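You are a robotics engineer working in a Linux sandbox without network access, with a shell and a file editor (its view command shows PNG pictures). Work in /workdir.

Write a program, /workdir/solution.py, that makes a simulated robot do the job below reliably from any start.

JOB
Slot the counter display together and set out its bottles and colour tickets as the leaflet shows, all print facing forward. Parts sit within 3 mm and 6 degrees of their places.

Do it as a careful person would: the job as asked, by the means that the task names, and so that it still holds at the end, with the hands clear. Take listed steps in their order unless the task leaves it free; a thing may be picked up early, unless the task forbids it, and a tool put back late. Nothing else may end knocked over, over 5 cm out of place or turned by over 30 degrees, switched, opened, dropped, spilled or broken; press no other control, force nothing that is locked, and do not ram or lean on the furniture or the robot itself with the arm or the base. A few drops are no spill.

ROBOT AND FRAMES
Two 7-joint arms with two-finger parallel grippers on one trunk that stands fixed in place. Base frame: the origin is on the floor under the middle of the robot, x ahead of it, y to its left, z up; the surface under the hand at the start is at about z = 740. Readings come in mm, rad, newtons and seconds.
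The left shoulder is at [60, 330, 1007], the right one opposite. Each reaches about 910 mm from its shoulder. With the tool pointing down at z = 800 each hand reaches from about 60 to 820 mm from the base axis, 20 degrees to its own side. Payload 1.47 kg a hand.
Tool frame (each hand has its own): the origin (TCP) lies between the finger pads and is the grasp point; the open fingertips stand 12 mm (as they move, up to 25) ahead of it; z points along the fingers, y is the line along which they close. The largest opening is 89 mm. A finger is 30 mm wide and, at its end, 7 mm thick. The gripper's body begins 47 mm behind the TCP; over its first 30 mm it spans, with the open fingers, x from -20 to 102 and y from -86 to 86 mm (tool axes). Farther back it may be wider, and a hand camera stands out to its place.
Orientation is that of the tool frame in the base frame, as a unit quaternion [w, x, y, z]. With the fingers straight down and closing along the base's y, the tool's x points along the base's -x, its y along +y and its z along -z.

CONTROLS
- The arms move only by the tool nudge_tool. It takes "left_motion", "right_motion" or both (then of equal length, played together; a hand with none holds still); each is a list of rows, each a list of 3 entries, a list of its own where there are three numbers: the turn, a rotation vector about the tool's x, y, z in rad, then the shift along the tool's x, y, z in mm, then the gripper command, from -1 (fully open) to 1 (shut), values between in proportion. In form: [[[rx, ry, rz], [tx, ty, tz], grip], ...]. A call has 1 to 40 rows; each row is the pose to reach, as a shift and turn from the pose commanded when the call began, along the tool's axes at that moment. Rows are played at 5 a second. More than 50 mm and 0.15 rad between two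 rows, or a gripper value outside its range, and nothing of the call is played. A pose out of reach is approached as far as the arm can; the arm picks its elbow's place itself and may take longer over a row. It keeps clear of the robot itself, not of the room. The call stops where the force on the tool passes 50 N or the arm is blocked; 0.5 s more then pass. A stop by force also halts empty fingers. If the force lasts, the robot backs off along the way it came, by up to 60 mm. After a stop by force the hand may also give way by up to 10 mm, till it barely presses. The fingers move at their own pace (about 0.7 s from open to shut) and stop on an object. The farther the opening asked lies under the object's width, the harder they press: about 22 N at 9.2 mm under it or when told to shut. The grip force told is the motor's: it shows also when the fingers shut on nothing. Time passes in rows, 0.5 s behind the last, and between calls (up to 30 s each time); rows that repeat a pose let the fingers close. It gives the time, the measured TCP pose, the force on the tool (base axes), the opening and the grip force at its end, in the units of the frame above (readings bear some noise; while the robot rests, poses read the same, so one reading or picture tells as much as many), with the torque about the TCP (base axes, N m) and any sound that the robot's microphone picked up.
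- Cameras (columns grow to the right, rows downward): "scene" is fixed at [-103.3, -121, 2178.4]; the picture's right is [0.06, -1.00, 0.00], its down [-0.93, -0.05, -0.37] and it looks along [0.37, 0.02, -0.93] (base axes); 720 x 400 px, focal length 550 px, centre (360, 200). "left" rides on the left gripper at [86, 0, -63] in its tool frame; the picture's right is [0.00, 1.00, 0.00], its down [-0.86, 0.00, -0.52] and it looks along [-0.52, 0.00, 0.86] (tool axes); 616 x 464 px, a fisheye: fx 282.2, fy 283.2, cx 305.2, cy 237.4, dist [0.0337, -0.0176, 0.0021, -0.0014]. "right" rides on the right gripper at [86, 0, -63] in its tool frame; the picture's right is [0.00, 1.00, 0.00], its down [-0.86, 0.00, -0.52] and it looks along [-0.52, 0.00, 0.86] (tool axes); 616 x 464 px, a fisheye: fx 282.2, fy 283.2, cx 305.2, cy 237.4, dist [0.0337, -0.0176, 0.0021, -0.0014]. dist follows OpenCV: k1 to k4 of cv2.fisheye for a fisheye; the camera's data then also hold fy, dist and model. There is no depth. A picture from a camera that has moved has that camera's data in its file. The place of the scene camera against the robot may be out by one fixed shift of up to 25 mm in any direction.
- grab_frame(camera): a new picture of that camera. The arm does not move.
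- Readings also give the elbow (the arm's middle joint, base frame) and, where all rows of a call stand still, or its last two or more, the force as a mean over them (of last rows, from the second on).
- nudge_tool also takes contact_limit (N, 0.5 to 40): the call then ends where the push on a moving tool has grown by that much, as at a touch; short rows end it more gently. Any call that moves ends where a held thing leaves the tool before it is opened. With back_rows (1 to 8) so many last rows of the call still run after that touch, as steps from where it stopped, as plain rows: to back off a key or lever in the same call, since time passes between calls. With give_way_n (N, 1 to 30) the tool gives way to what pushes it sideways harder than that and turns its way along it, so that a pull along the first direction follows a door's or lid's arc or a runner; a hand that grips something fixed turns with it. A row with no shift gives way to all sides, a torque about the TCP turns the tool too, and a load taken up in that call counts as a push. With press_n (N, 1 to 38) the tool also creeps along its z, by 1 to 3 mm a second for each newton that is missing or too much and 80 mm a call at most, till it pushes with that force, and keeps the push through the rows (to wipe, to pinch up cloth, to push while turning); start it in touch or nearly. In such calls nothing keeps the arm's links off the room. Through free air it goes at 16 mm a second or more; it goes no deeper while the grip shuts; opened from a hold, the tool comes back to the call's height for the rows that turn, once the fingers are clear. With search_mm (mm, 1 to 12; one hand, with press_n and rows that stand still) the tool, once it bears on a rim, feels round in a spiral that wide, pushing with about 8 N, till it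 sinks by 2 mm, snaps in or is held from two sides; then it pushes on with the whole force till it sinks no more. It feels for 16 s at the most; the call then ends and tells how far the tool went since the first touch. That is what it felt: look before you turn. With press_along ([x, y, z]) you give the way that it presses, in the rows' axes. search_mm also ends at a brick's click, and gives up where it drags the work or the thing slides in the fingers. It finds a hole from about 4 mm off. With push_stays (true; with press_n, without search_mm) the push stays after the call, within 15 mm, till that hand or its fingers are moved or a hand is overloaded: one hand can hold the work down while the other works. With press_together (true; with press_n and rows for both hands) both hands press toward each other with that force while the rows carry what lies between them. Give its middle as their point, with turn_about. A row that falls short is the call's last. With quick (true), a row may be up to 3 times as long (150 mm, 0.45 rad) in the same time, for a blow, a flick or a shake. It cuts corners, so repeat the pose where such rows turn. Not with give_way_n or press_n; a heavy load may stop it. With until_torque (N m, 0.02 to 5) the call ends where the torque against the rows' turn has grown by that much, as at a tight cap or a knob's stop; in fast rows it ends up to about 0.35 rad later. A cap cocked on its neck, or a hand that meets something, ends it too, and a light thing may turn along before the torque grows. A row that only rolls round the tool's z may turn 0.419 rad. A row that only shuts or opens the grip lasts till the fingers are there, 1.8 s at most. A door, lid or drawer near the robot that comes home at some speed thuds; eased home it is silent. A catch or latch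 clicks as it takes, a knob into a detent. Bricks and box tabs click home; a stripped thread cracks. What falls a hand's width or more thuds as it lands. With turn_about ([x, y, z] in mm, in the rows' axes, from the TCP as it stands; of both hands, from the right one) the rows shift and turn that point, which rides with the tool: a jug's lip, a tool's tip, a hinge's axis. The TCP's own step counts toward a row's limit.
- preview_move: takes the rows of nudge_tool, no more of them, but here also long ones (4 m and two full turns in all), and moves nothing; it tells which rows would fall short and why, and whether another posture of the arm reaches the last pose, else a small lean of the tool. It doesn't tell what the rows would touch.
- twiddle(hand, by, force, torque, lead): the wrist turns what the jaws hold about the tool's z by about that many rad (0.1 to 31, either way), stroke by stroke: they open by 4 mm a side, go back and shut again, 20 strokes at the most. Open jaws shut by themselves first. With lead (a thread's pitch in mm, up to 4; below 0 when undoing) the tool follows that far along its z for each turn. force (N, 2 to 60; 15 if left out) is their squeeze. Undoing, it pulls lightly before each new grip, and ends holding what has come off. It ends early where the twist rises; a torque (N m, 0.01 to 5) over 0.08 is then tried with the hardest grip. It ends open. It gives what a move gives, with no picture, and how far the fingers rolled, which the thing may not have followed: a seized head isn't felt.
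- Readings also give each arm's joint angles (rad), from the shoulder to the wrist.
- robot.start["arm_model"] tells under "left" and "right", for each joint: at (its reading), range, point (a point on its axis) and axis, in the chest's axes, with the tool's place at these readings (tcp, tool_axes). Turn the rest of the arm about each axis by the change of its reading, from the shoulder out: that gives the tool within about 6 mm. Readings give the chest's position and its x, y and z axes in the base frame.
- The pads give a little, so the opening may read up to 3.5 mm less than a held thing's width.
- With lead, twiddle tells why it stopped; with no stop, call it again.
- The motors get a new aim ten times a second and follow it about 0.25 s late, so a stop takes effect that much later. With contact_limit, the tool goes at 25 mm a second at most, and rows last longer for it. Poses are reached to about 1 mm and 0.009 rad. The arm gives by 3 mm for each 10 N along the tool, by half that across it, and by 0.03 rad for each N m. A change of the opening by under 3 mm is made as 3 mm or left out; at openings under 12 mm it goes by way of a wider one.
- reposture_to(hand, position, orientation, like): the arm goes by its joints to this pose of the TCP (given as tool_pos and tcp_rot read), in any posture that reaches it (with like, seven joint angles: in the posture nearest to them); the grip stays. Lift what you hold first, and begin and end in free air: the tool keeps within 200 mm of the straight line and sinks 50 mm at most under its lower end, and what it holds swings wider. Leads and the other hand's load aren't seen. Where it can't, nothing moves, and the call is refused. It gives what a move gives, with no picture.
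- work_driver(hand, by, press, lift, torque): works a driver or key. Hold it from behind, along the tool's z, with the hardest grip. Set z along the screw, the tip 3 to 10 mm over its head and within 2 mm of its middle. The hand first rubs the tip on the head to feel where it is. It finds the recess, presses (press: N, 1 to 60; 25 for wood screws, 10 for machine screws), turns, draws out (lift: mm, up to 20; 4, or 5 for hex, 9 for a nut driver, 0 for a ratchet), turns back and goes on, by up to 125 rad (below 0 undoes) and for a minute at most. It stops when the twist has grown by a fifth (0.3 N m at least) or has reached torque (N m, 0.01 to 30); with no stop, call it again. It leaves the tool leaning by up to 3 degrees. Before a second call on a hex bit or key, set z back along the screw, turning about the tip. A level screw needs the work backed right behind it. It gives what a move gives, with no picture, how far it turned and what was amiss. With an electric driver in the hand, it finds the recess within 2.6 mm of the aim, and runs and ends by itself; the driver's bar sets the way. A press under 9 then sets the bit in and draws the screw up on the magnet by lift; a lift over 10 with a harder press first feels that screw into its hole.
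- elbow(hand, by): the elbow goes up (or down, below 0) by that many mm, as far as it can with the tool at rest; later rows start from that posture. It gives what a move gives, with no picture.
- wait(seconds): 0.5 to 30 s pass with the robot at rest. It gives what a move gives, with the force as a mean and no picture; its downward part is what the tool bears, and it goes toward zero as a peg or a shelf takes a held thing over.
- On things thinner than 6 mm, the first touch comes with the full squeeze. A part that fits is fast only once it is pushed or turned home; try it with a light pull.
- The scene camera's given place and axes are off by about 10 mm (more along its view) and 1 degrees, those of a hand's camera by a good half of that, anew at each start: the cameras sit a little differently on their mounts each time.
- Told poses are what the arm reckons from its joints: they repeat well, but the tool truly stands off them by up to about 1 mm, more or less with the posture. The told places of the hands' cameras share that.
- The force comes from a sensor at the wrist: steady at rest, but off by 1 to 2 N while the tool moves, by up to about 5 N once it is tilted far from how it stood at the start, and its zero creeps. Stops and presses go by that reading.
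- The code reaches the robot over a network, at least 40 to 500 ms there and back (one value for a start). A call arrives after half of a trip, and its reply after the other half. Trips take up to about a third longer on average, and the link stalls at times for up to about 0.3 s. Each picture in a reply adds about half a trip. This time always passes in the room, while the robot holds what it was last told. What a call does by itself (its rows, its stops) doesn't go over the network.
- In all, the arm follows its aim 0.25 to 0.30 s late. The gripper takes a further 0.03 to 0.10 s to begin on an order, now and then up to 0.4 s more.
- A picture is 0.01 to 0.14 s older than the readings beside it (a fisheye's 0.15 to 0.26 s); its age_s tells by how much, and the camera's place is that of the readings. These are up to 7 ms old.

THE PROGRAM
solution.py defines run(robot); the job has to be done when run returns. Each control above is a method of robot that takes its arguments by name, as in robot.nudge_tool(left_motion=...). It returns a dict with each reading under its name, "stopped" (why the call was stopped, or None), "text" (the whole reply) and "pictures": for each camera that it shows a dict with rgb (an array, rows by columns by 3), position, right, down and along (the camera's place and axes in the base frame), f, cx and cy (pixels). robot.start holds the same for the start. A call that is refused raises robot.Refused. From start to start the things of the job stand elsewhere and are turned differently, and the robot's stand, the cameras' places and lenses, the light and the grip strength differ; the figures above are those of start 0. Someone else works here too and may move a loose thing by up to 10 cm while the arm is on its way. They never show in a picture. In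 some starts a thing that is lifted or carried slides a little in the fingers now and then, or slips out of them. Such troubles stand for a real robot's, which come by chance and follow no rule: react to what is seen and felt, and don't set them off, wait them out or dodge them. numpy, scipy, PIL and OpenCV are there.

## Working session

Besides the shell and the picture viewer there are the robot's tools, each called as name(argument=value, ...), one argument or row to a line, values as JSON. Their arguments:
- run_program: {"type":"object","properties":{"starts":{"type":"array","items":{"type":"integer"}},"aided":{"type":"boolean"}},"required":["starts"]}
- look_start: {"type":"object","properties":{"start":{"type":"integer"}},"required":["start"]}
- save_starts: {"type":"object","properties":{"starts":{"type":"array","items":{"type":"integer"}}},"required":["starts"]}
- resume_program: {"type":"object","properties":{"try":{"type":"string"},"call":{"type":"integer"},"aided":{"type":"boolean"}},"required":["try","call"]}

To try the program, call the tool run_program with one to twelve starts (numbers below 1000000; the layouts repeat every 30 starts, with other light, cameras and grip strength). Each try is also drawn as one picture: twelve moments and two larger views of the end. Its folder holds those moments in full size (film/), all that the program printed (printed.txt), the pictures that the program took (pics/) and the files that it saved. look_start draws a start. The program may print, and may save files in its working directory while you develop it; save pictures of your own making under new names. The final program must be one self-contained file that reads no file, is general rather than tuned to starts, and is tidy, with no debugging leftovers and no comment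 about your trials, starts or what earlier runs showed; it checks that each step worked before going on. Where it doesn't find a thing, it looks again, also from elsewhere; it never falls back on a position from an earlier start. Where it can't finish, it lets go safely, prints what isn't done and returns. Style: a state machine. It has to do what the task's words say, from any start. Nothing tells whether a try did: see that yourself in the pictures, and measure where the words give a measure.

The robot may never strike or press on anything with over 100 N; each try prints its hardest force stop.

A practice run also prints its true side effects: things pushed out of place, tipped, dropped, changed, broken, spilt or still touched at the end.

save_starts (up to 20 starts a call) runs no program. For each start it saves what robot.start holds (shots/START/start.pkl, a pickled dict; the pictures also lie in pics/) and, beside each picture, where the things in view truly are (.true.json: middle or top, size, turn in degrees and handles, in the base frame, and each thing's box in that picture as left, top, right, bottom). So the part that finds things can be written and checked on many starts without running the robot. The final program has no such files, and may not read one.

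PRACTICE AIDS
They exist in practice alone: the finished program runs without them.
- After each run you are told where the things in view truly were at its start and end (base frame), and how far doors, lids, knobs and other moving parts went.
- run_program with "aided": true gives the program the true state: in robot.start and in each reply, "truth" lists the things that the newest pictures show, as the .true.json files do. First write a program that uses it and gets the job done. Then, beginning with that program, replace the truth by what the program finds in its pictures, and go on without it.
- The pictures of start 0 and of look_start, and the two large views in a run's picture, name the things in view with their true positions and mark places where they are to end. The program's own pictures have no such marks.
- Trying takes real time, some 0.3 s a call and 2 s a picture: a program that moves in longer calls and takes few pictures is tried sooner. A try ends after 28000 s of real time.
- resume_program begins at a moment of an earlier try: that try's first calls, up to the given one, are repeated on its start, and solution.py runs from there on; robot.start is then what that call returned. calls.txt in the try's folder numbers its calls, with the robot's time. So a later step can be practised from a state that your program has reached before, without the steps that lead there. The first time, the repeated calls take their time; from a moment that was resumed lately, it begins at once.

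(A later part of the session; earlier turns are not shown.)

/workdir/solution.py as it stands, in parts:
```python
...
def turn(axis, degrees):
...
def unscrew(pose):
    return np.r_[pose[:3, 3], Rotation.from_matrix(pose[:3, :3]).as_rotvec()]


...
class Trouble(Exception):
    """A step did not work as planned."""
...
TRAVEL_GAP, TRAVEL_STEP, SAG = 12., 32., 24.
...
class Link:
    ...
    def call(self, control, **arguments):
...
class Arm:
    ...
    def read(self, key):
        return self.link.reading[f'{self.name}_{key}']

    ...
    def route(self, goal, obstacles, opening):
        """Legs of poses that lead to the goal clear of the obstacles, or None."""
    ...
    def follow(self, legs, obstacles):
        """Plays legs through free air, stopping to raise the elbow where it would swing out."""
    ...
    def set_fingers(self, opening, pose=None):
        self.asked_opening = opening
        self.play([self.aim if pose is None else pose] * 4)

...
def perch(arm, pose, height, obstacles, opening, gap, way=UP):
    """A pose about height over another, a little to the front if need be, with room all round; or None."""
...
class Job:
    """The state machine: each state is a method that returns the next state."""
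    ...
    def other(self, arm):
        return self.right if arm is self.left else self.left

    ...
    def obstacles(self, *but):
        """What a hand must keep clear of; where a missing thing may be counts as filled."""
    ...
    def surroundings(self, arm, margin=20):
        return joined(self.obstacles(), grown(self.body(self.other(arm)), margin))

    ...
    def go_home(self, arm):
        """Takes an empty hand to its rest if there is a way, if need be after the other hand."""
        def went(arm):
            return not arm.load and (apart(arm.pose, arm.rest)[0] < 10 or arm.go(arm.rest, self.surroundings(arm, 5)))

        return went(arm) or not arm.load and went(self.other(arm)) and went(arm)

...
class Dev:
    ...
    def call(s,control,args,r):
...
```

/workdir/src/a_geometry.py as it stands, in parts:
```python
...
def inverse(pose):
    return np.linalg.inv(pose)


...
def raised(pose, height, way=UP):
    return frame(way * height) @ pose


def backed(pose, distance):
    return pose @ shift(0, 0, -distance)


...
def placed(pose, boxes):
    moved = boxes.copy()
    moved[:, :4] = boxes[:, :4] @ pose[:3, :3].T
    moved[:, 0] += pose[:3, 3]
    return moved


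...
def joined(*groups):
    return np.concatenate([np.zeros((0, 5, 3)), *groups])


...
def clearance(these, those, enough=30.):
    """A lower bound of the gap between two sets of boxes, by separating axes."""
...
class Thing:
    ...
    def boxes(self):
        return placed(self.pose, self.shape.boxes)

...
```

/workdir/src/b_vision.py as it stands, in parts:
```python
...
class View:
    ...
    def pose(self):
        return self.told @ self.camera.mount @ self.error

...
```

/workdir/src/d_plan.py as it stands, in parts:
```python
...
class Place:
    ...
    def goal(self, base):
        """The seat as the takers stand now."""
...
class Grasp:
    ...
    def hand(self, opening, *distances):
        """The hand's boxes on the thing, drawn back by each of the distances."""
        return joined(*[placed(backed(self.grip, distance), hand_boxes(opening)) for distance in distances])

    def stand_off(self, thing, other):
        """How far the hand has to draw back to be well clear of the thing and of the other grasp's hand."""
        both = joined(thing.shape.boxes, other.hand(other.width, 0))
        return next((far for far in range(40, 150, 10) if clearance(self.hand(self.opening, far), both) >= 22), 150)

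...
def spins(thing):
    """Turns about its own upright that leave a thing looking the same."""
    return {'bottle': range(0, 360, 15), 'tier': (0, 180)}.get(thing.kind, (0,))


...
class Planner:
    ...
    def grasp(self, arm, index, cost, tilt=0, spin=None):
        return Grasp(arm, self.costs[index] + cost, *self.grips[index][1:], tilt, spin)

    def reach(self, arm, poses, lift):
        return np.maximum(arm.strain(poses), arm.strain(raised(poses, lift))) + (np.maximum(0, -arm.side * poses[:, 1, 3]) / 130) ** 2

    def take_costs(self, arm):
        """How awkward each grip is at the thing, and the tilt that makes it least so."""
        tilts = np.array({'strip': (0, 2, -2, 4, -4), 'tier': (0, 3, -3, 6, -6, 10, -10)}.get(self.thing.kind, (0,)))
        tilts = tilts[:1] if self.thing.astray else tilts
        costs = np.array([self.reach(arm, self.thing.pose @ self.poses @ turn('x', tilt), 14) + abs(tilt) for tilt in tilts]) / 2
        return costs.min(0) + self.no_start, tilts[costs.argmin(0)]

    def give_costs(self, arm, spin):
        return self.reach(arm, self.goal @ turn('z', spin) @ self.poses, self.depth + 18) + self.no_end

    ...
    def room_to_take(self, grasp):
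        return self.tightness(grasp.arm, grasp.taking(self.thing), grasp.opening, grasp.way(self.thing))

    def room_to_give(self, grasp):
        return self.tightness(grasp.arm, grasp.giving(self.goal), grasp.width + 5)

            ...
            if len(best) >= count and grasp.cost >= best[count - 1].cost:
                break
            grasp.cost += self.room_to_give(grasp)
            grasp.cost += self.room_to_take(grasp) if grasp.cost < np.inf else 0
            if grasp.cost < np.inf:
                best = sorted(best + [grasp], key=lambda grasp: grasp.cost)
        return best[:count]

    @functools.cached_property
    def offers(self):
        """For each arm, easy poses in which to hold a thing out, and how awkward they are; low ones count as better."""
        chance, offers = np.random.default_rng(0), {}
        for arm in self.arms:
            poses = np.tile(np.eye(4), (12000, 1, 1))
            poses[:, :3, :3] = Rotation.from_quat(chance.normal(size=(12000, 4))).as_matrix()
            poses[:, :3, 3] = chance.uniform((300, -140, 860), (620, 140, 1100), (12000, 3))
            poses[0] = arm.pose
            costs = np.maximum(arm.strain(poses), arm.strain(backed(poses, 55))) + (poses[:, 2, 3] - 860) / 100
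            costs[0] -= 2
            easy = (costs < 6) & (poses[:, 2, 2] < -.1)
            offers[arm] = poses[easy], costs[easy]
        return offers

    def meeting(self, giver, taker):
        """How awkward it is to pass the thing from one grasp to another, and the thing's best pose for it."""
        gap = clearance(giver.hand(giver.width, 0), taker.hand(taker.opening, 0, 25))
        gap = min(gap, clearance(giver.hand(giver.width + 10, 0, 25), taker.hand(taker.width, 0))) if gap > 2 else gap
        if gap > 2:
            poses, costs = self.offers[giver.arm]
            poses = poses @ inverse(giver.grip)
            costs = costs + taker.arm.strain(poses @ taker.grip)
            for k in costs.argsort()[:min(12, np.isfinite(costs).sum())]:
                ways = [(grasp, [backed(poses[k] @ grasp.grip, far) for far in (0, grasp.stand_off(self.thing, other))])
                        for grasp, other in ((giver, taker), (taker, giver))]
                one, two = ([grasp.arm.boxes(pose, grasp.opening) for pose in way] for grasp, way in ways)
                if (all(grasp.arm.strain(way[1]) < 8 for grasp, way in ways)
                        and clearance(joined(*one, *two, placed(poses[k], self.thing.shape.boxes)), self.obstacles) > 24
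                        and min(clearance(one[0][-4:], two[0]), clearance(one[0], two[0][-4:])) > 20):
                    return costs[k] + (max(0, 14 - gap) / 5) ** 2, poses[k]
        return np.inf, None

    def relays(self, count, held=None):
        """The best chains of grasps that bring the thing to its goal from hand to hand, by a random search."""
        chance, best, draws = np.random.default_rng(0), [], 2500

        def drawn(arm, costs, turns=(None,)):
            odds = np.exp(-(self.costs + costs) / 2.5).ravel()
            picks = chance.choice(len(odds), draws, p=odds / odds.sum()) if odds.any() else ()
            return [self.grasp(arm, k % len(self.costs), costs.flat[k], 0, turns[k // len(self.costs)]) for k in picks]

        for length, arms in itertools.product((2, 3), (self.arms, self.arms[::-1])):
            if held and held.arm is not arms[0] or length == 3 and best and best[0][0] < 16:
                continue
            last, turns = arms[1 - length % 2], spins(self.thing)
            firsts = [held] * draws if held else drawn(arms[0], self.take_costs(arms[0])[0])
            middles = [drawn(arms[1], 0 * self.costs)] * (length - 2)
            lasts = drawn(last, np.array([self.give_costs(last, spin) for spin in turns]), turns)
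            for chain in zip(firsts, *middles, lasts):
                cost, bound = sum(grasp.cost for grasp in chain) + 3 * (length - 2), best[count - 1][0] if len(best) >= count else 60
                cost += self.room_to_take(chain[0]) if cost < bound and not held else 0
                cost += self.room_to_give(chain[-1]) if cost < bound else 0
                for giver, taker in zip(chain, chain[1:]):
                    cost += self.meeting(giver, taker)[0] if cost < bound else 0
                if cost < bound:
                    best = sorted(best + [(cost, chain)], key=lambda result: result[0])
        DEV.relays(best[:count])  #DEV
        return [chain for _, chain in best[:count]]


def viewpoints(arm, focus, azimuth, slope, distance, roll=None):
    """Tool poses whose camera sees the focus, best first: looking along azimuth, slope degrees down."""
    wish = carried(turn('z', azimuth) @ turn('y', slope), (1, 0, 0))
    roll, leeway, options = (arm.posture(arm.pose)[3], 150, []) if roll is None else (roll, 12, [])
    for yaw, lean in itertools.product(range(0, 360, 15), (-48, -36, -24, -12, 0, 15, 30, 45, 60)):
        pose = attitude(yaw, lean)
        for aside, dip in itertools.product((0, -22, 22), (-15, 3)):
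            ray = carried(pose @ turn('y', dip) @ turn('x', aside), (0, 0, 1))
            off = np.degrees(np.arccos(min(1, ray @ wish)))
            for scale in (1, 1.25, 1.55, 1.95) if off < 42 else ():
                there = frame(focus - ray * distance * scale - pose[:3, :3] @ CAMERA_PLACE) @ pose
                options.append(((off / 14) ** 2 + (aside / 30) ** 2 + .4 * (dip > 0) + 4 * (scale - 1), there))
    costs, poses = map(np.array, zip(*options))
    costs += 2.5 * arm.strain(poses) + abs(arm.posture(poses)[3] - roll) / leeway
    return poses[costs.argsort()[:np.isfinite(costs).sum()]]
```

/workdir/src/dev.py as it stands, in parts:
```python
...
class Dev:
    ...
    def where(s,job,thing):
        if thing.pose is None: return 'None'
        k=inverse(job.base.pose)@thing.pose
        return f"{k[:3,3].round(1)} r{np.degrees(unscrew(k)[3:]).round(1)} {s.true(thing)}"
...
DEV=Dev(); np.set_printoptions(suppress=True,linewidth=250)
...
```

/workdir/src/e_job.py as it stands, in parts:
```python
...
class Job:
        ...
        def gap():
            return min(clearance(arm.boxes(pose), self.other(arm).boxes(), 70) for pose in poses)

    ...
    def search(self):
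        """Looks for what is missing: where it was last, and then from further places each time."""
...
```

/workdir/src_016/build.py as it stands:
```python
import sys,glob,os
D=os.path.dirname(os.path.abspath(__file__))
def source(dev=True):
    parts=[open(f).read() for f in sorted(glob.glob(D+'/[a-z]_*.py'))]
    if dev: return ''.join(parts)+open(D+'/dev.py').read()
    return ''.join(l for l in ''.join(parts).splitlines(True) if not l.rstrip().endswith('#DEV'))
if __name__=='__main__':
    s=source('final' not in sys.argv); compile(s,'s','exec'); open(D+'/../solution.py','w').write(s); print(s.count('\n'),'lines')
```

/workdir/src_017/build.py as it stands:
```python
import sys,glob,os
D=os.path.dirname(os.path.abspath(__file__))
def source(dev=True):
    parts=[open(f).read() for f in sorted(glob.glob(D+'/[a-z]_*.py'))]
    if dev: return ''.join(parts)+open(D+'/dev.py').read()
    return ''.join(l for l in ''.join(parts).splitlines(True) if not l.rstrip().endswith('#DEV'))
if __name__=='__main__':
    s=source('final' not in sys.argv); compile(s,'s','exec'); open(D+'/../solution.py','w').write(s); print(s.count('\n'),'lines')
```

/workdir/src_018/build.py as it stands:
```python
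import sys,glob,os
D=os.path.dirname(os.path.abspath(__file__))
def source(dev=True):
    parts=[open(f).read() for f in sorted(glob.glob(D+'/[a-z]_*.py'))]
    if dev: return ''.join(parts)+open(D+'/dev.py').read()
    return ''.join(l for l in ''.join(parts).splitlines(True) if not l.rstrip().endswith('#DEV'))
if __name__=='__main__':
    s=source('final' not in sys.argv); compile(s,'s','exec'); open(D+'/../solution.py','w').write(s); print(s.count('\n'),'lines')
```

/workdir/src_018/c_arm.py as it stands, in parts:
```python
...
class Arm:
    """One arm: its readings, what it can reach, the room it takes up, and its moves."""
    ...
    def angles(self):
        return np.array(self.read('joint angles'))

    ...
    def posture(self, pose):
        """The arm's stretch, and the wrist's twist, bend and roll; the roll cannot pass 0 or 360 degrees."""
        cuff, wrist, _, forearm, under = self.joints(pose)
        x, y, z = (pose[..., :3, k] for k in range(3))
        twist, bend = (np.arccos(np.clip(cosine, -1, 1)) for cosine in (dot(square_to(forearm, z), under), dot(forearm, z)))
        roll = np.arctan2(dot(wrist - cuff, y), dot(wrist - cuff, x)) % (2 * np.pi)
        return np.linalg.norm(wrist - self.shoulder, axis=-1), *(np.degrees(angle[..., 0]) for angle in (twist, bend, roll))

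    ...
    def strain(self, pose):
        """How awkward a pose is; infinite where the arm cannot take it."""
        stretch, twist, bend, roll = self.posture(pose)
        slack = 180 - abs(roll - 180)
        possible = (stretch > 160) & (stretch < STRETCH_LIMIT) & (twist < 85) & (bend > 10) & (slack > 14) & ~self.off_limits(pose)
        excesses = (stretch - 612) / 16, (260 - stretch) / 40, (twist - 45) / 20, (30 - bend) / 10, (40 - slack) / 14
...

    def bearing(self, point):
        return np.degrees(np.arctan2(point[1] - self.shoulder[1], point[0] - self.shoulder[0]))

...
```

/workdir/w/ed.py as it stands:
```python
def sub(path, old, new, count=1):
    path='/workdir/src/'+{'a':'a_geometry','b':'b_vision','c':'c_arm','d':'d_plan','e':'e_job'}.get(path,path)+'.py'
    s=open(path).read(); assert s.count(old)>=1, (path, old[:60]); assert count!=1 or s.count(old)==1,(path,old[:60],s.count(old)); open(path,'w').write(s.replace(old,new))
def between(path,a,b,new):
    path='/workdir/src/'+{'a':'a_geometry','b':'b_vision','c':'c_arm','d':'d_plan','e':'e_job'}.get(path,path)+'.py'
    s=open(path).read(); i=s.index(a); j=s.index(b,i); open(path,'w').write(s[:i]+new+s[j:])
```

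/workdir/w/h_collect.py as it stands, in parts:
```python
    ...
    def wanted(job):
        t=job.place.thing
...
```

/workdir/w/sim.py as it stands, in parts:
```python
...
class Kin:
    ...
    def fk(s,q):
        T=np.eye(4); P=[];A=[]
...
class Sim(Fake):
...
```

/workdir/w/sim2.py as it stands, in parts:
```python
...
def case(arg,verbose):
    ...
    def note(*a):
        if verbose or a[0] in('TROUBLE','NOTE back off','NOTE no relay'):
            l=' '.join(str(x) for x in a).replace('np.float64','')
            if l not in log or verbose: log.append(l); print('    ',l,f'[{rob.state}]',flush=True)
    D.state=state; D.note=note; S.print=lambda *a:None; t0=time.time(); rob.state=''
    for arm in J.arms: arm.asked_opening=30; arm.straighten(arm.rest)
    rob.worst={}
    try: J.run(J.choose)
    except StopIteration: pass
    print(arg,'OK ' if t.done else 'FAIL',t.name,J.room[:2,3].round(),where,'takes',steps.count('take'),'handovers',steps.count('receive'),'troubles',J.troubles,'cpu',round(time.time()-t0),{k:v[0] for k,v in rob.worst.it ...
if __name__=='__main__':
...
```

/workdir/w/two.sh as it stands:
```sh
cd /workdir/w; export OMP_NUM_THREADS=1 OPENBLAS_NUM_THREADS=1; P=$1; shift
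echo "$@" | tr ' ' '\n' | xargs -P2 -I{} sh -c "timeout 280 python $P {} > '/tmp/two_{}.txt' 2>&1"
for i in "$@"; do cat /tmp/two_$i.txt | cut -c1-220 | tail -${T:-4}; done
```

```bash
sleep 60; for i in c0 c2 c4 c6 c8 c9 c11 c13 c14 c15 c16 c17 c19 c23 c30 c31 c33 c34; do tail -3 /tmp/two_$i.txt 2>/dev/null | cut -c1-220; done
```

```text
c0 OK  left side panel [532.  -4.] [  18.1 -128.9    0.6] r[-0.2  0.  -0.4]  takes 1 handovers 0 troubles 0 cpu 6 {}
     TROUBLE the left hand does not get to the left side panel [receive]
c2 FAIL left side panel [682.  -5.] [-11.1   7.5   1.5] r[-88.6  13.4 -12.8]  takes 1 handovers 14 troubles 14 cpu 177 {}
c4 OK  left side panel [534.  95.] [  7.1 -74.2  -0.9] r[ 0.2  0.1 -0.1]  takes 1 handovers 0 troubles 0 cpu 4 {}
c6 OK  left side panel [582. 145.] [  18.1 -168.7  -11.4] r[21.3  0.  -0.2]  takes 1 handovers 1 troubles 0 cpu 26 {}
c8 OK  right side panel [484.  95.] [  18.8 -196.6   -7.3] r[-81.1  -0.3   0.8]  takes 1 handovers 1 troubles 0 cpu 146 {'arms': 3, 'wall': -48}
c9 OK  middle rail [483. -54.] [-8.8 -0.   9.7] r[   1.2   -6.4 -178.9]  takes 1 handovers 0 troubles 0 cpu 4 {}
     NOTE no relay [approach]
     TROUBLE there is no way to grasp the header sign [approach]
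c11 FAIL header sign [483. -54.] [-22.  289.   -3.7] r[ -0.  -90.3   0.2]  takes 0 handovers 0 troubles 8 cpu 31 {}
     TROUBLE the left hand does not get to the left side panel [receive]
c13 FAIL left side panel [633. 145.] [14.1 -9.   2.4] r[-89.5   0.5   0.1]  takes 1 handovers 14 troubles 14 cpu 153 {}
     TROUBLE the left hand does not get to the right side panel [receive]
c14 FAIL right side panel [633. 145.] [  21.1 -203.5   -8.1] r[-81.3   0.3   0.2]  takes 1 handovers 14 troubles 14 cpu 145 {}
c15 OK  middle rail [534. 146.] [-16.9  57.   23.6] r[   0.7   17.5 -178.8]  takes 1 handovers 0 troubles 0 cpu 4 {}
c16 OK  rear rail [534. 146.] [ 38.3 143.5  49.2] r[-32.3  37.3  -7.8]  takes 1 handovers 1 troubles 0 cpu 115 {}
c17 OK  header sign [534. 146.] [ 23.9 289.5 -11. ] r[-1.4 28.4 -5. ]  takes 1 handovers 0 troubles 0 cpu 4 {}
c19 OK  cream tier [534. 146.] [-55.4  88.6   5.4] r[   1.4    0.1 -176. ]  takes 1 handovers 0 troubles 0 cpu 3 {}
c23 OK  left side panel [632.  46.] [  4.6 -45.    1.7] r[-89.2   8.2  -8. ]  takes 1 handovers 1 troubles 0 cpu 254 {'arms': -7}
     TROUBLE the right hand does not get to the amber ticket [receive]
c30 FAIL amber ticket [583.  45.] [-173.   -44.6   -0.3] r[91.2 -0.5 -0.7]  takes 1 handovers 9 troubles 9 cpu 176 {'link': -40}
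c31 OK  blue ticket [583.  45.] [-123.    49.    -0.4] r[90.8  0.2  0.3]  takes 2 handovers 0 troubles 0 cpu 17 {}
c33 OK  black ticket [583.  45.] [-146.8   20.5   -2.1] r[-91.4   2.2  -1.5]  takes 2 handovers 0 troubles 0 cpu 15 {}
```

```bash
kill -- -$(cat /tmp/bash_jobs.1000/6c79ff86669f/pid) 2>/dev/null; cd /workdir/w; cat > dbg.py <<'E'
from sim2 import *
go=S.Arm.go
def go2(arm,goal,obs,opening=None):
    r=go(arm,goal,obs,opening); rob=arm.link.robot
    if rob.state in('receive','present'):
        print(rob.state,arm.name,r,'goal',goal[:3,3].round(),'z',goal[:3,2].round(2),'y',goal[:3,1].round(2),'post',np.round(arm.posture(goal)),'gap',round(arm.gap(goal,obs,opening)),'from',arm.pose[:3,3].round(),np.round(arm.posture(arm.pose)),round(arm.gap(arm.pose,obs,opening)),'q',arm.angles.round(2),rob.worst)
        if not r and rob.state=='receive': sys.exit()
    return r
S.Arm.go=go2
case(sys.argv[1],False)
E
export OMP_NUM_THREADS=1; (timeout 200 python dbg.py c2 > /tmp/a.txt 2>&1 & timeout 200 python dbg.py c30 > /tmp/b.txt 2>&1; wait); cut -c1-330 /tmp/a.txt /tmp/b.txt
```

```text
present right True goal [409. -22. 866.] z [-0.15  0.42 -0.9 ] y [0.61 0.75 0.25] post [379.  39.  44. 320.] gap 30 from [410. -22. 866.] [379.  39.  44. 320.] 30 q [-0.09  0.11  0.66  2.31  0.6   0.72 -2.39] {}
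present left True goal [ 330.   55. 1028.] z [-0.   -0.41 -0.91] y [ 1. -0.  0.] post [340.  23.  57. 295.] gap 3 from [ 330.   55. 1028.] [340.  23.  57. 295.] 3 q [ 0.43 -0.52  0.16  2.44  0.5   1.04  1.93] {'arms': (30, 'left', 'left side panel', 'present')}
present left True goal [ 279.   90. 1015.] z [ 0.39  0.11 -0.91] y [-0.26  0.97  0.  ] post [318.  25.  68.  87.] gap 30 from [ 279.   90. 1015.] [318.  25.  68.  87.] 30 q [ 1.15 -0.64 -0.04  2.53 -0.47  1.2  -1.6 ] {'arms': (30, 'left', 'left side panel', 'present')}
receive left False goal [277. -69. 841.] z [0.47 0.83 0.31] y [ 0.15 -0.42  0.9 ] post [626.  59. 141.  29.] gap 17 from [ 279.   90. 1015.] [318.  25.  68.  87.] 30 q [ 1.15 -0.64 -0.04  2.53 -0.47  1.2  -1.6 ] {'arms': (30, 'left', 'left side panel', 'present')}
present left True goal [341. -89. 871.] z [-0.71 -0.36 -0.61] y [-0.59 -0.18  0.79] post [505.  46.  82. 127.] gap 25 from [341. -89. 871.] [505.  46.  82. 127.] 25 q [ 0.6   0.53  0.05  1.77  0.78  1.42 -0.92] {'link': (25, 'left', 'amber ticket', 'present')}
present right True goal [ 291. -104.  991.] z [ 0.41  0.   -0.91] y [0. 1. 0.] post [272.  24.  57. 293.] gap 21 from [ 291. -104.  991.] [272.  24.  57. 293.] 21 q [ 0.94 -0.74  0.03  2.7  -0.39  0.98 -1.99] {'link': (25, 'left', 'amber ticket', 'present')}
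present right True goal [ 292. -247.  849.] z [-0.18  0.68 -0.71] y [0.97 0.26 0.  ] post [239.  42.  67. 327.] gap 30 from [ 292. -247.  849.] [239.  42.  67. 327.] 30 q [-0.02 -0.29 -0.22  2.81  0.69  1.14 -2.52] {'link': (25, 'left', 'amber ticket', 'present')}
receive right False goal [273. -43. 831.] z [ 0.39 -0.92  0.08] y [-0.59 -0.18  0.79] post [532.  39. 121.  72.] gap 23 from [ 292. -247.  849.] [239.  42.  67. 327.] 30 q [-0.02 -0.29 -0.22  2.81  0.69  1.14 -2.52] {'link': (25, 'left', 'amber ticket', 'present')}
```

```bash
cd /workdir/w; python - <<'E'
from ed import *
between('d',"    @functools.cached_property\n    def offers","def viewpoints(",'''    @functools.cached_property
    def offers(self):
        """For each arm, easy poses in which to hold a thing out, and how awkward they are; low ones count as better."""
        chance, offers = np.random.default_rng(0), {}
        for arm in self.arms:
            poses = np.tile(np.eye(4), (20000, 1, 1))
            poses[:, :3, :3] = Rotation.from_quat(chance.normal(size=(20000, 4))).as_matrix()
            poses[:, :3, 3] = chance.uniform((340, -140, 860), (640, 140, 1100), (20000, 3))
            poses[0] = arm.pose
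            costs = np.maximum(arm.effort(poses), arm.effort(backed(poses, 55))) + (poses[:, 2, 3] - 860) / 100
            costs[0] -= 2
            offers[arm] = poses[costs < 7], costs[costs < 7]
        return offers

    def meeting(self, giver, taker, bound=np.inf):
        """How awkward it is to pass the thing from one grasp to another, and the thing's best pose for it."""
        gap = clearance(giver.hand(giver.width, 0), taker.hand(taker.opening, 0, 25))
        gap = min(gap, clearance(giver.hand(giver.width + 10, 0, 25), taker.hand(taker.width, 0))) if gap > 2 else gap
        if gap <= 2:
            return np.inf, None
        poses, costs = self.offers[giver.arm]
        poses = poses @ inverse(giver.grip)
        costs = costs + taker.arm.effort(poses @ taker.grip) + (max(0, 14 - gap) / 5) ** 2
        best = costs.argsort()[:min(8, (costs < bound).sum())]
        ways = [(grasp, grasp.stand_off(self.thing, other)) for grasp, other in ((giver, taker), (taker, giver)) if len(best)]
        for k in best:
            if all(grasp.arm.effort(backed(poses[k] @ grasp.grip, far)) < 9 for grasp, far in ways):
                one, two = ([grasp.arm.boxes(backed(poses[k] @ grasp.grip, back), grasp.opening) for back in (0, far)] for grasp, far in ways)
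                if (clearance(joined(*one, *two, placed(poses[k], self.thing.shape.boxes)), self.obstacles) > 24
                        and min(clearance(one[0][-4:], two[0]), clearance(one[0], two[0][-4:])) > 25):
                    return costs[k], poses[k]
        return np.inf, None

    def relays(self, count, held=None):
        """The best chains of grasps that bring the thing to its goal from hand to hand, by a random search."""
        chance, best, draws = np.random.default_rng(0), [], 2000

        def drawn(arm, costs, turns=(None,)):
            odds = np.exp(-(self.costs + costs) / 2.5).ravel()
            picks = chance.choice(len(odds), draws, p=odds / odds.sum()) if odds.any() else ()
            grasps = {k: self.grasp(arm, k % len(self.costs), costs.flat[k], 0, turns[k // len(self.costs)]) for k in set(picks)}
            return [grasps[k] for k in picks]

        for length, arms in itertools.product((2, 3), (self.arms, self.arms[::-1])):
            if held and held.arm is not arms[0] or length == 3 and best and best[0][0] < 18:
                continue
            last, turns = arms[1 - length % 2], spins(self.thing)
            firsts = [held] * draws if held else drawn(arms[0], self.take_costs(arms[0])[0])
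            middles = [drawn(arms[1], 0 * self.costs)] * (length - 2)
            lasts = drawn(last, np.array([self.give_costs(last, spin) for spin in turns]), turns)
            for chain in dict.fromkeys(zip(firsts, *middles, lasts)):
                cost, bound = sum(grasp.cost for grasp in chain) + 3 * (length - 2), best[count - 1][0] if len(best) >= count else 50
                cost += self.room_to_take(chain[0]) if cost < bound and not held else 0
                cost += self.room_to_give(chain[-1]) if cost < bound else 0
                for giver, taker in zip(chain, chain[1:]):
                    cost += self.meeting(giver, taker, bound - cost)[0] if cost < bound else 0
                if cost < bound:
                    best = sorted(best + [(cost, chain)], key=lambda result: result[0])
        DEV.relays(best[:count])  #DEV
        return [chain for _, chain in best[:count]]


''')
sub('c','''    def bearing(self''','''    def effort(self, pose):
        """The strain, and more where the tool is turned far from pointing down or the wrist is folded back."""
        excesses = (pose[..., 2, 2] + .55) / .22, (abs(pose[..., 2, 1]) - .4) / .3, (self.posture(pose)[2] - 90) / 10
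        return self.strain(pose) + (np.maximum(excesses, 0) ** 2).sum(0) + np.where(pose[..., 2, 2] > -.05, np.inf, 0)

    def bearing(self''')
sub('d',"        return np.maximum(arm.strain(poses), arm.strain(raised(poses, lift))) +","        measure = arm.effort if self.thing.astray else arm.strain\n        return np.maximum(measure(poses), measure(raised(poses, lift))) +")
E
sed -i 's/timeout 280/timeout 140/' two.sh; T=3 bash two.sh sim2.py c2 c6 c8 c13 c14 c16 c23 c30 c34
```

```text
c2 OK  left side panel [682.  -5.] [-11.1   7.5   1.5] r[-88.6  13.4 -12.8]  takes 1 handovers 1 troubles 0 cpu 24 {}
c6 OK  left side panel [582. 145.] [  18.1 -168.7  -11.4] r[21.3  0.  -0.2]  takes 1 handovers 1 troubles 0 cpu 21 {'arms': 3}
c8 OK  right side panel [484.  95.] [  18.8 -196.6   -7.3] r[-81.1  -0.3   0.8]  takes 1 handovers 1 troubles 0 cpu 22 {'wall': -48}
c13 OK  left side panel [633. 145.] [14.1 -9.   2.4] r[-89.5   0.5   0.1]  takes 1 handovers 1 troubles 0 cpu 33 {}
c14 OK  right side panel [633. 145.] [  21.1 -203.5   -8.1] r[-81.3   0.3   0.2]  takes 1 handovers 1 troubles 0 cpu 18 {}
c16 OK  rear rail [534. 146.] [ 38.3 143.5  49.2] r[-32.3  37.3  -7.8]  takes 1 handovers 1 troubles 0 cpu 93 {}
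c23 OK  left side panel [632.  46.] [  4.6 -45.    1.7] r[-89.2   8.2  -8. ]  takes 1 handovers 1 troubles 0 cpu 25 {}
c30 OK  amber ticket [583.  45.] [-173.   -44.6   -0.3] r[91.2 -0.5 -0.7]  takes 2 handovers 1 troubles 0 cpu 34 {}
c34 OK  left side panel [583.  95.] [-11.4  47.1   2.4] r[-87.6  24.9 -25.1]  takes 1 handovers 1 troubles 0 cpu 21 {}
```

```bash
cd /workdir/w; sed -i 's/{k:v\[0\] for k,v in rob.worst.items() if v\[0\]<8}/{k:(v[0],v[1][0],v[3]) for k,v in rob.worst.items() if v[0]<8}/' sim2.py; sed -i "s/if rob.state in('receive','present'):/if 1:/" dbg.py; export OMP_NUM_THREADS=1; (timeout 200 python dbg.py c8 > /tmp/a.txt 2>&1 & timeout 200 python dbg.py c6 > /tmp/b.txt 2>&1; wait); cat /tmp/a.txt /tmp/b.txt | sed 's/from.*q \[/q [/' | cut -c1-290
```

```text
approach right True goal [439. -85. 835.] z [-0.01  0.15 -0.99] y [ 0.01 -0.99 -0.15] post [365.  13.  36. 161.] gap 30 q [0.17 0.11 0.36 2.36 0.17 0.61 0.38] {}
present right True goal [414.  20. 915.] z [-0.49  0.72 -0.49] y [-0.51 -0.7  -0.5 ] post [453.  60.  78. 170.] gap 15 q [-0.    0.36  0.42  2.02  0.94  1.26  0.24] {}
present left True goal [428. 211. 951.] z [ 0.13 -0.48 -0.87] y [-0.97 -0.26  0.  ] post [309.  37.  51.  87.] gap 30 q [ 0.36 -0.4  -0.26  2.57  0.53  0.83 -1.53] {}
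present left True goal [ 355.   48. 1036.] z [ 0.59  0.   -0.81] y [0. 1. 0.] post [331.  38.  52.  77.] gap 29 q [ 0.69 -0.54  0.25  2.5  -0.5   0.83 -1.92] {}
receive left True goal [507. 121. 926.] z [-0.24 -0.66 -0.71] y [ 0.49 -0.72  0.49] post [458.  46.  72. 190.] gap 21 q [ 0.18  0.24 -0.06  1.98  0.81  1.26  0.16] {}
receive right True goal [ 325. -330. 1117.] z [ 0.  0. -1.] y [-0. -1.  0.] post [404.   0.  94. 180.] gap 30 q [-0.2  -0.7   0.12  2.21  0.08  1.64 -0.1 ] {}
carry left True goal [510. -17. 894.] z [ 0.34 -0.   -0.94] y [-0. -1.  0.] post [445.  22.  36. 237.] gap 18 q [ 0.78  0.25 -0.07  2.04 -0.36  0.62  0.99] {}
align right True goal [ 412. -152.  962.] z [-0.15  0.57 -0.81] y [-0.97 -0.26  0.  ] post [365.  39.  67. 116.] gap 29 q [-0.1  -0.21  0.23  2.35  0.72  1.2   1.09] {}
align right True goal [ 201. -172. 1054.] z [ 0.25  0.43 -0.87] y [ 0.87 -0.5   0.  ] post [241.  29.  82. 154.] gap 30 q [ 0.61 -1.5   0.    2.84  0.22  1.32 -0.44] {'wall': (-48, 'right', 'right side panel', 'align')}
c8 OK  right side panel [484.  95.] [  18.8 -196.6   -7.3] r[-81.1  -0.3   0.8]  takes 1 handovers 1 troubles 0 cpu 15 {'wall': (-48, 'r', 'align')}
approach left True goal [667.  -3. 899.] z [-0.   -0.93 -0.36] y [ 1. -0. -0.] post [558.  80.  68. 236.] gap 24 q [0.   0.79 0.31 1.48 1.21 1.05 1.01] {'link': (24, 'left', 'left side panel', 'approach')}
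present left True goal [605. -91. 967.] z [-0.32 -0.79 -0.53] y [ 0.86 -0.01 -0.51] post [603.  60.  80. 288.] gap 30 q [0.24 0.8  0.22 1.17 0.9  1.32 1.92] {'link': (24, 'left', 'left side panel', 'approach')}
present right True goal [ 484.  -59. 1082.] z [ 0.41  0.   -0.91] y [0. 1. 0.] post [448.  18.  56. 314.] gap 30 q [ 0.61 -0.18  0.05  2.03 -0.29  0.98 -2.35] {'link': (24, 'left', 'left side panel', 'approach')}
present right True goal [ 439. -234.  963.] z [ 0.    0.71 -0.71] y [ 1. -0.  0.] post [356.  48.  71. 302.] gap 30 q [ 0.25 -0.21 -0.38  2.4   0.77  1.18 -2.09] {'link': (24, 'left', 'left side panel', 'approach')}
receive right True goal [ 513. -108. 1006.] z [ 0.25  0.47 -0.85] y [-0.32 -0.79 -0.53] post [388.  34.  40. 159.] gap 15 q [ 0.15 -0.17  0.19  2.26  0.63  0.72  0.33] {'link': (24, 'left', 'left side panel', 'approach')}
receive left True goal [ 325.  330. 1117.] z [ 0.  0. -1.] y [-0. -1.  0.] post [404.   0.  94. 180.] gap 30 q [-0.   -0.7  -0.    2.21  0.    1.63 -0.  ] {'link': (24, 'left', 'left side panel', 'approach'), 'arms': (3, 'right', 'left side panel', 'receive')}
carry right True goal [604. 257. 882.] z [ 0.64 -0.   -0.77] y [-0. -1.  0.] post [635.  41.  53. 106.] gap 10 q [ 0.99  1.09 -0.1   0.82 -0.62  0.9   1.27] {'link': (24, 'left', 'left side panel', 'approach'), 'arms': (3, 'right', 'left side panel', 'receive')}
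align left True goal [502. 439. 831.] z [-0.   -0.71 -0.71] y [-1.  0.  0.] post [465.  39.  74.  37.] gap 30 q [-0.2   0.48 -0.39  1.93  0.82  1.4  -2.59] {'link': (24, 'left', 'left side panel', 'approach'), 'arms': (3, 'right', 'left side panel', 'receive')}
align left True goal [383. 394. 868.] z [ 0.35 -0.61 -0.71] y [-0.87 -0.5   0.  ] post [270.  55.  59.  45.] gap 25 q [-0.16 -0.24 -0.48  2.71  0.87  0.95 -2.29] {'link': (24, 'left', 'left side panel', 'approach'), 'arms': (3, 'right', 'left side panel', 'receive')}
c6 OK  left side panel [582. 145.] [  18.1 -168.7  -11.4] r[21.3  0.  -0.2]  takes 1 handovers 1 troubles 0 cpu 12 {'arms': (3, 'r', 'receive')}
```

```bash
cd /workdir/w; cat > dbg2.py <<'E'
from sim2 import *
import traceback
chk=Sim.check
def check(s,h):
    b=dict(s.worst); chk(s,h); k=s.k[h]; T,P,A=k.fk(k.q)
    if s.state=='align' and h=='right': print([f.name for f in traceback.extract_stack()[-7:-1]][-5:],T[:3,3].round(),k.q.round(2),P[3].round(),s.worst.get('wall'))
Sim.check=check
case(sys.argv[1],False)
E
python dbg2.py c8 | tail -16 | cut -c1-220
```

```text
['go', 'follow', 'play', 'call', 'nudge_tool'] [ 201. -172. 1159.] [ 0.59 -1.27  0.    2.48  0.23  1.46 -0.43] [-160. -477. 1143.] (-30, 'right', 'right side panel', 'align')
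['follow', 'raise_elbow', 'straighten', 'call', 'reposture_to'] [ 201. -172. 1159.] [ 0.59 -1.27  0.    2.48  0.22  1.46 -0.43] [-160. -477. 1143.] (-31, 'right', 'right side panel', 'align')
['go', 'follow', 'play', 'call', 'nudge_tool'] [ 201. -172. 1146.] [ 0.59 -1.3   0.    2.53  0.22  1.44 -0.43] [-163. -480. 1135.] (-33, 'right', 'right side panel', 'align')
['follow', 'raise_elbow', 'straighten', 'call', 'reposture_to'] [ 201. -172. 1146.] [ 0.59 -1.3   0.    2.53  0.22  1.44 -0.43] [-162. -480. 1135.] (-34, 'right', 'right side panel', 'align')
['go', 'follow', 'play', 'call', 'nudge_tool'] [ 201. -172. 1132.] [ 0.6  -1.33  0.    2.57  0.22  1.42 -0.43] [-165. -483. 1128.] (-36, 'right', 'right side panel', 'align')
['follow', 'raise_elbow', 'straighten', 'call', 'reposture_to'] [ 201. -172. 1132.] [ 0.6  -1.33  0.    2.57  0.22  1.42 -0.43] [-165. -483. 1128.] (-36, 'right', 'right side panel', 'align')
['go', 'follow', 'play', 'call', 'nudge_tool'] [ 201. -172. 1119.] [ 0.6  -1.36  0.    2.62  0.22  1.41 -0.43] [-168. -485. 1120.] (-38, 'right', 'right side panel', 'align')
['follow', 'raise_elbow', 'straighten', 'call', 'reposture_to'] [ 201. -172. 1119.] [ 0.6  -1.36  0.    2.62  0.22  1.4  -0.43] [-167. -486. 1120.] (-39, 'right', 'right side panel', 'align')
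['go', 'follow', 'play', 'call', 'nudge_tool'] [ 201. -172. 1102.] [ 0.6  -1.4   0.    2.68  0.22  1.38 -0.43] [-170. -488. 1109.] (-41, 'right', 'right side panel', 'align')
['follow', 'raise_elbow', 'straighten', 'call', 'reposture_to'] [ 201. -172. 1102.] [ 0.6  -1.4   0.    2.68  0.22  1.38 -0.43] [-170. -489. 1109.] (-41, 'right', 'right side panel', 'align')
['go', 'follow', 'play', 'call', 'nudge_tool'] [ 201. -172. 1084.] [ 0.61 -1.44  0.    2.74  0.22  1.36 -0.43] [-173. -491. 1099.] (-43, 'right', 'right side panel', 'align')
['follow', 'raise_elbow', 'straighten', 'call', 'reposture_to'] [ 201. -172. 1084.] [ 0.61 -1.44  0.    2.74  0.22  1.36 -0.43] [-172. -492. 1099.] (-44, 'right', 'right side panel', 'align')
['go', 'follow', 'play', 'call', 'nudge_tool'] [ 201. -172. 1069.] [ 0.61 -1.47  0.    2.79  0.22  1.34 -0.43] [-174. -494. 1089.] (-46, 'right', 'right side panel', 'align')
['follow', 'raise_elbow', 'straighten', 'call', 'reposture_to'] [ 201. -172. 1069.] [ 0.61 -1.47  0.    2.79  0.22  1.34 -0.43] [-174. -494. 1089.] (-46, 'right', 'right side panel', 'align')
['go', 'follow', 'play', 'call', 'nudge_tool'] [ 201. -172. 1054.] [ 0.61 -1.5   0.    2.84  0.22  1.32 -0.44] [-176. -496. 1079.] (-48, 'right', 'right side panel', 'align')
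c8 OK  right side panel [484.  95.] [  18.8 -196.6   -7.3] r[-81.1  -0.3   0.8]  takes 1 handovers 1 troubles 0 cpu 14 {'wall': (-48, 'r', 'align')}
```

```bash
cd /workdir/w; python - <<'E'
from ed import *
between('c','''        """Whether the hand would be too near the trunk''',"        return near |",'''        """Whether the hand would be too near the trunk or over the shoulder, or where it has lately been stopped."""
        place = pose[..., :3, 3]
        cuff = place - 247 * pose[..., :3, 2]
        near = (place[..., 0] < 200) | (cuff[..., 0] < 130) | (np.linalg.norm((cuff - self.shoulder)[..., :2], axis=-1) < 140)
''')
E
cat > h_live.py <<'E'

# ---- practice harness: lets a carried part fall, to practise the recovery
def harness(job, wanted, rng):
    carry=job.carry
    def dropping():
        arm,place=job.grasp.arm,job.place
        if job.grasp.spin is None or place.thing.astray or not wanted(job): return carry()
        target=place.goal(job.base)@turn('z',job.grasp.spin); arm.sag=SAG
        hover=perch(arm,target@arm.grip,place.depth+18+SAG,job.obstacles(),None,9)
        job.go_home(job.other(arm))
        legs=hover is not None and arm.route(hover,job.surroundings(arm),arm.read('opening'))
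        if not legs: return carry()
        poses=[p for l in legs for p in l]; k=max(1,int(rng.uniform(*SHARE)*len(poses)))
        arm.follow([poses[:k]],job.surroundings(arm))
        here=arm.pose; rows=[unscrew(inverse(here)@p) for p in (poses[k:k+3]+[poses[-1]]*3)[:3]]
        DEV.note('NOTE harness drop',place.thing.name,k,len(poses),here[:3,3].round()); DROPS.append(place.thing.name)
        job.link.call('nudge_tool',**{arm.name+'_motion':[[r[3:].tolist(),r[:3].tolist(),float(1-2*(arm.width+16)/89)] for r in rows]})
        arm.asked_axes=arm.pose[:3,:3]; arm.set_fingers(0)
        raise Trouble('harness: nothing fell')
    dropping.__name__='carry'; job.carry=dropping
DROPS=[]; SHARE=(.15,1)
def run(robot):
    job=Job(robot); rng=np.random.default_rng(int(abs(sum(robot.start['left_tool_pos']))*10))
    setup(job,rng)
    job.run(job.raise_arms)
E
cat > h1.py <<'E'
SHARE=(.5,.9)
def setup(job,rng):
    harness(job,lambda j:j.place.thing.kind=='panel' and j.place.thing.name not in DROPS,rng)
    choose=job.choose
    def limited():
        if all(t.done or t.given_up for t in job.things[:2]) or job.troubles>7: return job.stop
        return choose()
    limited.__name__='choose'; job.choose=limited
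E
cat > mk.sh <<'E'
cd /workdir; python src/build.py; cat w/h_live.py w/$1 >> solution.py; python -m py_compile solution.py && echo built
E
bash mk.sh h1.py; T=1 bash two.sh sim2.py c8 c2; cat lg.sh
```

```text
2245 lines
built
c8 OK  right side panel [484.  95.] [  18.8 -196.6   -7.3] r[-81.1  -0.3   0.8]  takes 1 handovers 1 troubles 0 cpu 15 {}
c2 OK  left side panel [682.  -5.] [-11.1   7.5   1.5] r[-88.6  13.4 -12.8]  takes 1 handovers 1 troubles 0 cpu 15 {}
#!/bin/bash
# brief log: only odd things
python3 - "$@" <<'P'
import sys,re,glob
run=sys.argv[1]; d=run if '/' in run else sorted(glob.glob('/workdir/runs/%s*start%s'%tuple(run.split('_'))))[0]
L=open(d+'/log.txt').read().split('\n'); cur=''; low=0; last=None; rep=0
def out(s):
    global last,rep
    k=re.sub(r'^\s*\d+ #\d+ ','',s)
    if k==last: rep+=1; return
    if rep: print(f'    (x{rep} more)'); rep=0
    last=k; print(s[:175])
for l in L:
    w=l.split()
    if len(w)<3: continue
    k=w[2]
    if k=='low':
        if 'MET' in l: low+=1
        continue
    if k=='==' :
        if low>4: out(f'     [{cur}: {low} contacts]')
        low=0
        if w[3]=='approach': cur=' '.join(w[4:-2])
        if w[3] in('search','put_back'): out(l)
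        continue
    if k=='found':
        sh=[float(x) for x in re.search(r'\[(.*?)\]',l).group(1).split(',') if x.strip()] or [0]
        e=re.search(r'err \[(.*?)\]',l)
        if max(sh)<.55 or (e and 'ticket' not in l and max(abs(float(x)) for x in e.group(1).split())>2.5): out(l)
    elif re.match(r'f\d+',k):
        e=re.search(r'err \[(.*?)\]',l); m=re.search(r'moved \[(.*?)\] \[(.*?)\]',l)
        mv=max(abs(float(x)) for x in m.group(1).split()); rt=max(abs(float(x)) for x in m.group(2).split())
        if float(w[5])<.4 or (e and 'ticket' not in cur and max(abs(float(x)) for x in e.group(1).split())>2.5) or mv>4 or rt>3: out(l.replace(' moved',' '+cur+' mv'))
    elif k=='misfit':
        if float(w[3])>2 or float(w[4])>2.5: out(l+' '+cur)
    elif k in('TROUBLE','STOP','END','SOUND','NOTE'): out(l)
P
```

run_program(
  starts=[62,70,73],
  aided=true,
)

```text
start 62: the program ran to its end; ended at 878 s after 380 calls; force stops 0; side effects: none; picture: runs/019_start62/film.png
truly, at the start (base frame, mm): stepped side panel middle [702.0, -175.0, 819.0], turned -90.0 degrees; stepped side panel middle [702.0, -221.0, 819.0], turned -90.0 degrees; tall header sign middle [775.0, 285.0, 828.0], turned -90.0 degrees; low front sign middle [740.0, 285.0, 770.0], turned -90.0 degrees; cross rail middle [702.0, 285.0, 764.0], turned -90.0 degrees; cross rail middle [664.0, 285.0, 764.0], turned -90.0 degrees; cream display tier middle [598.0, 285.0, 754.0], turned -90.0 degrees; small dummy bottle middle [574.0, -181.0, 800.0], turned -90.0 degrees; small dummy bottle middle [508.0, -181.0, 800.0], turned -90.0 degrees; small dummy bottle middle [615.0, -263.0, 800.0], turned -69.0 degrees; small dummy bottle middle [570.0, -415.0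, 800.0], turned -113.0 degrees; gold display tier middle [502.0, 365.0, 754.0], turned -97.0 degrees; tall dummy bottle middle [528.0, -272.0, 812.0], turned -68.0 degrees; tall dummy bottle middle [707.0, -298.0, 812.0], turned 57.0 degrees; tall dummy bottle middle [471.0, -53.0, 812.0], turned 135.0 degrees; tall dummy bottle middle [767.0, -415.0, 812.0], turned -156.0 degrees
truly, at the end (base frame, mm): stepped side panel middle [692.0, 107.0, 825.0], turned -90.0 degrees; stepped side panel middle [692.0, -117.0, 825.0], turned -90.0 degrees; tall header sign middle [775.0, 285.0, 828.0], turned -90.0 degrees; low front sign middle [740.0, 285.0, 770.0], turned -90.0 degrees; cross rail middle [702.0, 285.0, 764.0], turned -90.0 degrees; cross rail middle [672.0, -5.0, 784.0], turned -90.0 degrees; cream display tier middle [598.0, 285.0, 754.0], turned -90.0 degrees; small dummy bottle middle [574.0, -181.0, 800.0], turned -90.0 degrees; small dummy bottle middle [508.0, -181.0, 800.0], turned -90.0 degrees; small dummy bottle middle [615.0, -263.0, 800.0], turned -69.0 degrees; small dummy bottle middle [570.0, -415.0, 800.0], turned -113.0 degrees; gold display tier middle [502.0, 365.0, 754.0], turned -97.0 degrees; tall dummy bottle middle [528.0, -272.0, 812.0], turned -68.0 degrees; tall dummy bottle middle [707.0, -298.0, 812.0], turned 57.0 degrees; tall dummy bottle middle [471.0, -53.0, 812.0], turned 135.0 degrees; tall dummy bottle middle [767.0, -415.0, 812.0], turned -156.0 degrees
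not done: middle rail, rear rail, front sign, header sign, cream tier, gold tier, tall amber bottle, tall blue bottle, tall white bottle, tall black bottle, small amber bottle, small blue bottle, small white bottle, small black bottle, amber ticket, blue ticket, white ticket, black ticket

start 70: the program ran to its end; ended at 975 s after 410 calls; force stops 0; side effects: none; picture: runs/019_start70/film.png
truly, at the start (base frame, mm): stepped side panel middle [652.0, -25.0, 819.0], turned -90.0 degrees; stepped side panel middle [652.0, -71.0, 819.0], turned -90.0 degrees; tall header sign middle [725.0, 435.0, 828.0], turned -90.0 degrees; low front sign middle [690.0, 435.0, 770.0], turned -90.0 degrees; cross rail middle [652.0, 435.0, 764.0], turned -90.0 degrees; cross rail middle [614.0, 435.0, 764.0], turned -90.0 degrees; cream display tier middle [548.0, 435.0, 754.0], turned -90.0 degrees; small dummy bottle middle [524.0, -31.0, 800.0], turned -90.0 degrees; small dummy bottle middle [476.0, -33.0, 800.0], turned 3.0 degrees; small dummy bottle middle [472.0, -87.0, 800.0], turned 47.0 degrees; small dummy bottle middle [508.0, -258.0, 800.0], turned -47.0 degrees; gold display tier middle [466.0, 435.0, 754.0], turned -90.0 degrees; tall dummy bottle middle [741.0, -260.0, 812.0], turned -87.0 degrees; tall dummy bottle middle [722.0, -198.0, 812.0], turned -161.0 degrees; tall dummy bottle middle [593.0, -256.0, 812.0], turned 44.0 degrees; tall dummy bottle middle [500.0, -192.0, 812.0], turned 14.0 degrees
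truly, at the end (base frame, mm): stepped side panel middle [642.0, 33.0, 825.0], turned -90.0 degrees; stepped side panel middle [642.0, 257.0, 825.0], turned -90.0 degrees; tall header sign middle [725.0, 435.0, 828.0], turned -90.0 degrees; low front sign middle [690.0, 435.0, 770.0], turned -90.0 degrees; cross rail middle [652.0, 435.0, 764.0], turned -90.0 degrees; cross rail middle [621.0, 144.0, 784.0], turned -90.0 degrees; cream display tier middle [548.0, 435.0, 754.0], turned -90.0 degrees; small dummy bottle middle [524.0, -31.0, 800.0], turned -90.0 degrees; small dummy bottle middle [476.0, -33.0, 800.0], turned 4.0 degrees; small dummy bottle middle [472.0, -87.0, 800.0], turned 47.0 degrees; small dummy bottle middle [508.0, -258.0, 800.0], turned -47.0 degrees; gold display tier middle [466.0, 435.0, 754.0], turned -90.0 degrees; tall dummy bottle middle [741.0, -260.0, 812.0], turned -87.0 degrees; tall dummy bottle middle [722.0, -198.0, 812.0], turned -161.0 degrees; tall dummy bottle middle [593.0, -256.0, 812.0], turned 44.0 degrees; tall dummy bottle middle [500.0, -192.0, 812.0], turned 14.0 degrees
not done: middle rail, rear rail, front sign, header sign, cream tier, gold tier, tall amber bottle, tall blue bottle, tall white bottle, tall black bottle, small amber bottle, small blue bottle, small white bottle, small black bottle, amber ticket, blue ticket, white ticket, black ticket

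start 73: the program ran to its end; ended at 654 s after 320 calls; force stops 0; side effects: none; picture: runs/019_start73/film.png
truly, at the start (base frame, mm): stepped side panel middle [652.0, -125.0, 819.0], turned -90.0 degrees; stepped side panel middle [652.0, -171.0, 819.0], turned -90.0 degrees; tall header sign middle [725.0, 335.0, 828.0], turned -90.0 degrees; low front sign middle [690.0, 335.0, 770.0], turned -90.0 degrees; cross rail middle [652.0, 335.0, 764.0], turned -90.0 degrees; cross rail middle [614.0, 335.0, 764.0], turned -90.0 degrees; cream display tier middle [544.0, 379.0, 754.0], turned -90.0 degrees; small dummy bottle middle [524.0, -131.0, 800.0], turned -90.0 degrees; small dummy bottle middle [458.0, -131.0, 800.0], turned -90.0 degrees; small dummy bottle middle [580.0, -382.0, 800.0], turned 90.0 degrees; small dummy bottle middle [441.0, -68.0, 800.0], turned -86.0 degrees; gold display tier middle [457.0, 302.0, 754.0], turned -97.0 degrees; tall dummy bottle middle [434.0, -252.0, 812.0], turned 101.0 degrees; tall dummy bottle middle [650.0, -228.0, 812.0], turned -145.0 degrees; tall dummy bottle middle [501.0, -333.0, 812.0], turned 79.0 degrees; tall dummy bottle middle [735.0, -355.0, 812.0], turned -161.0 degrees
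truly, at the end (base frame, mm): stepped side panel middle [642.0, 157.0, 825.0], turned -90.0 degrees; stepped side panel middle [642.0, -67.0, 825.0], turned -90.0 degrees; tall header sign middle [725.0, 335.0, 828.0], turned -90.0 degrees; low front sign middle [690.0, 335.0, 770.0], turned -90.0 degrees; cross rail middle [652.0, 335.0, 764.0], turned -90.0 degrees; cross rail middle [621.0, 45.0, 784.0], turned -90.0 degrees; cream display tier middle [544.0, 379.0, 754.0], turned -90.0 degrees; small dummy bottle middle [524.0, -131.0, 800.0], turned -90.0 degrees; small dummy bottle middle [458.0, -131.0, 800.0], turned -90.0 degrees; small dummy bottle middle [580.0, -382.0, 800.0], turned 90.0 degrees; small dummy bottle middle [441.0, -68.0, 800.0], turned -86.0 degrees; gold display tier middle [457.0, 302.0, 754.0], turned -97.0 degrees; tall dummy bottle middle [434.0, -252.0, 812.0], turned 101.0 degrees; tall dummy bottle middle [650.0, -228.0, 812.0], turned -145.0 degrees; tall dummy bottle middle [501.0, -333.0, 812.0], turned 79.0 degrees; tall dummy bottle middle [735.0, -355.0, 812.0], turned -161.0 degrees
not done: middle rail, rear rail, front sign, header sign, cream tier, gold tier, tall amber bottle, tall blue bottle, tall white bottle, tall black bottle, small amber bottle, small blue bottle, small white bottle, small black bottle, amber ticket, blue ticket, white ticket, black ticket
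```

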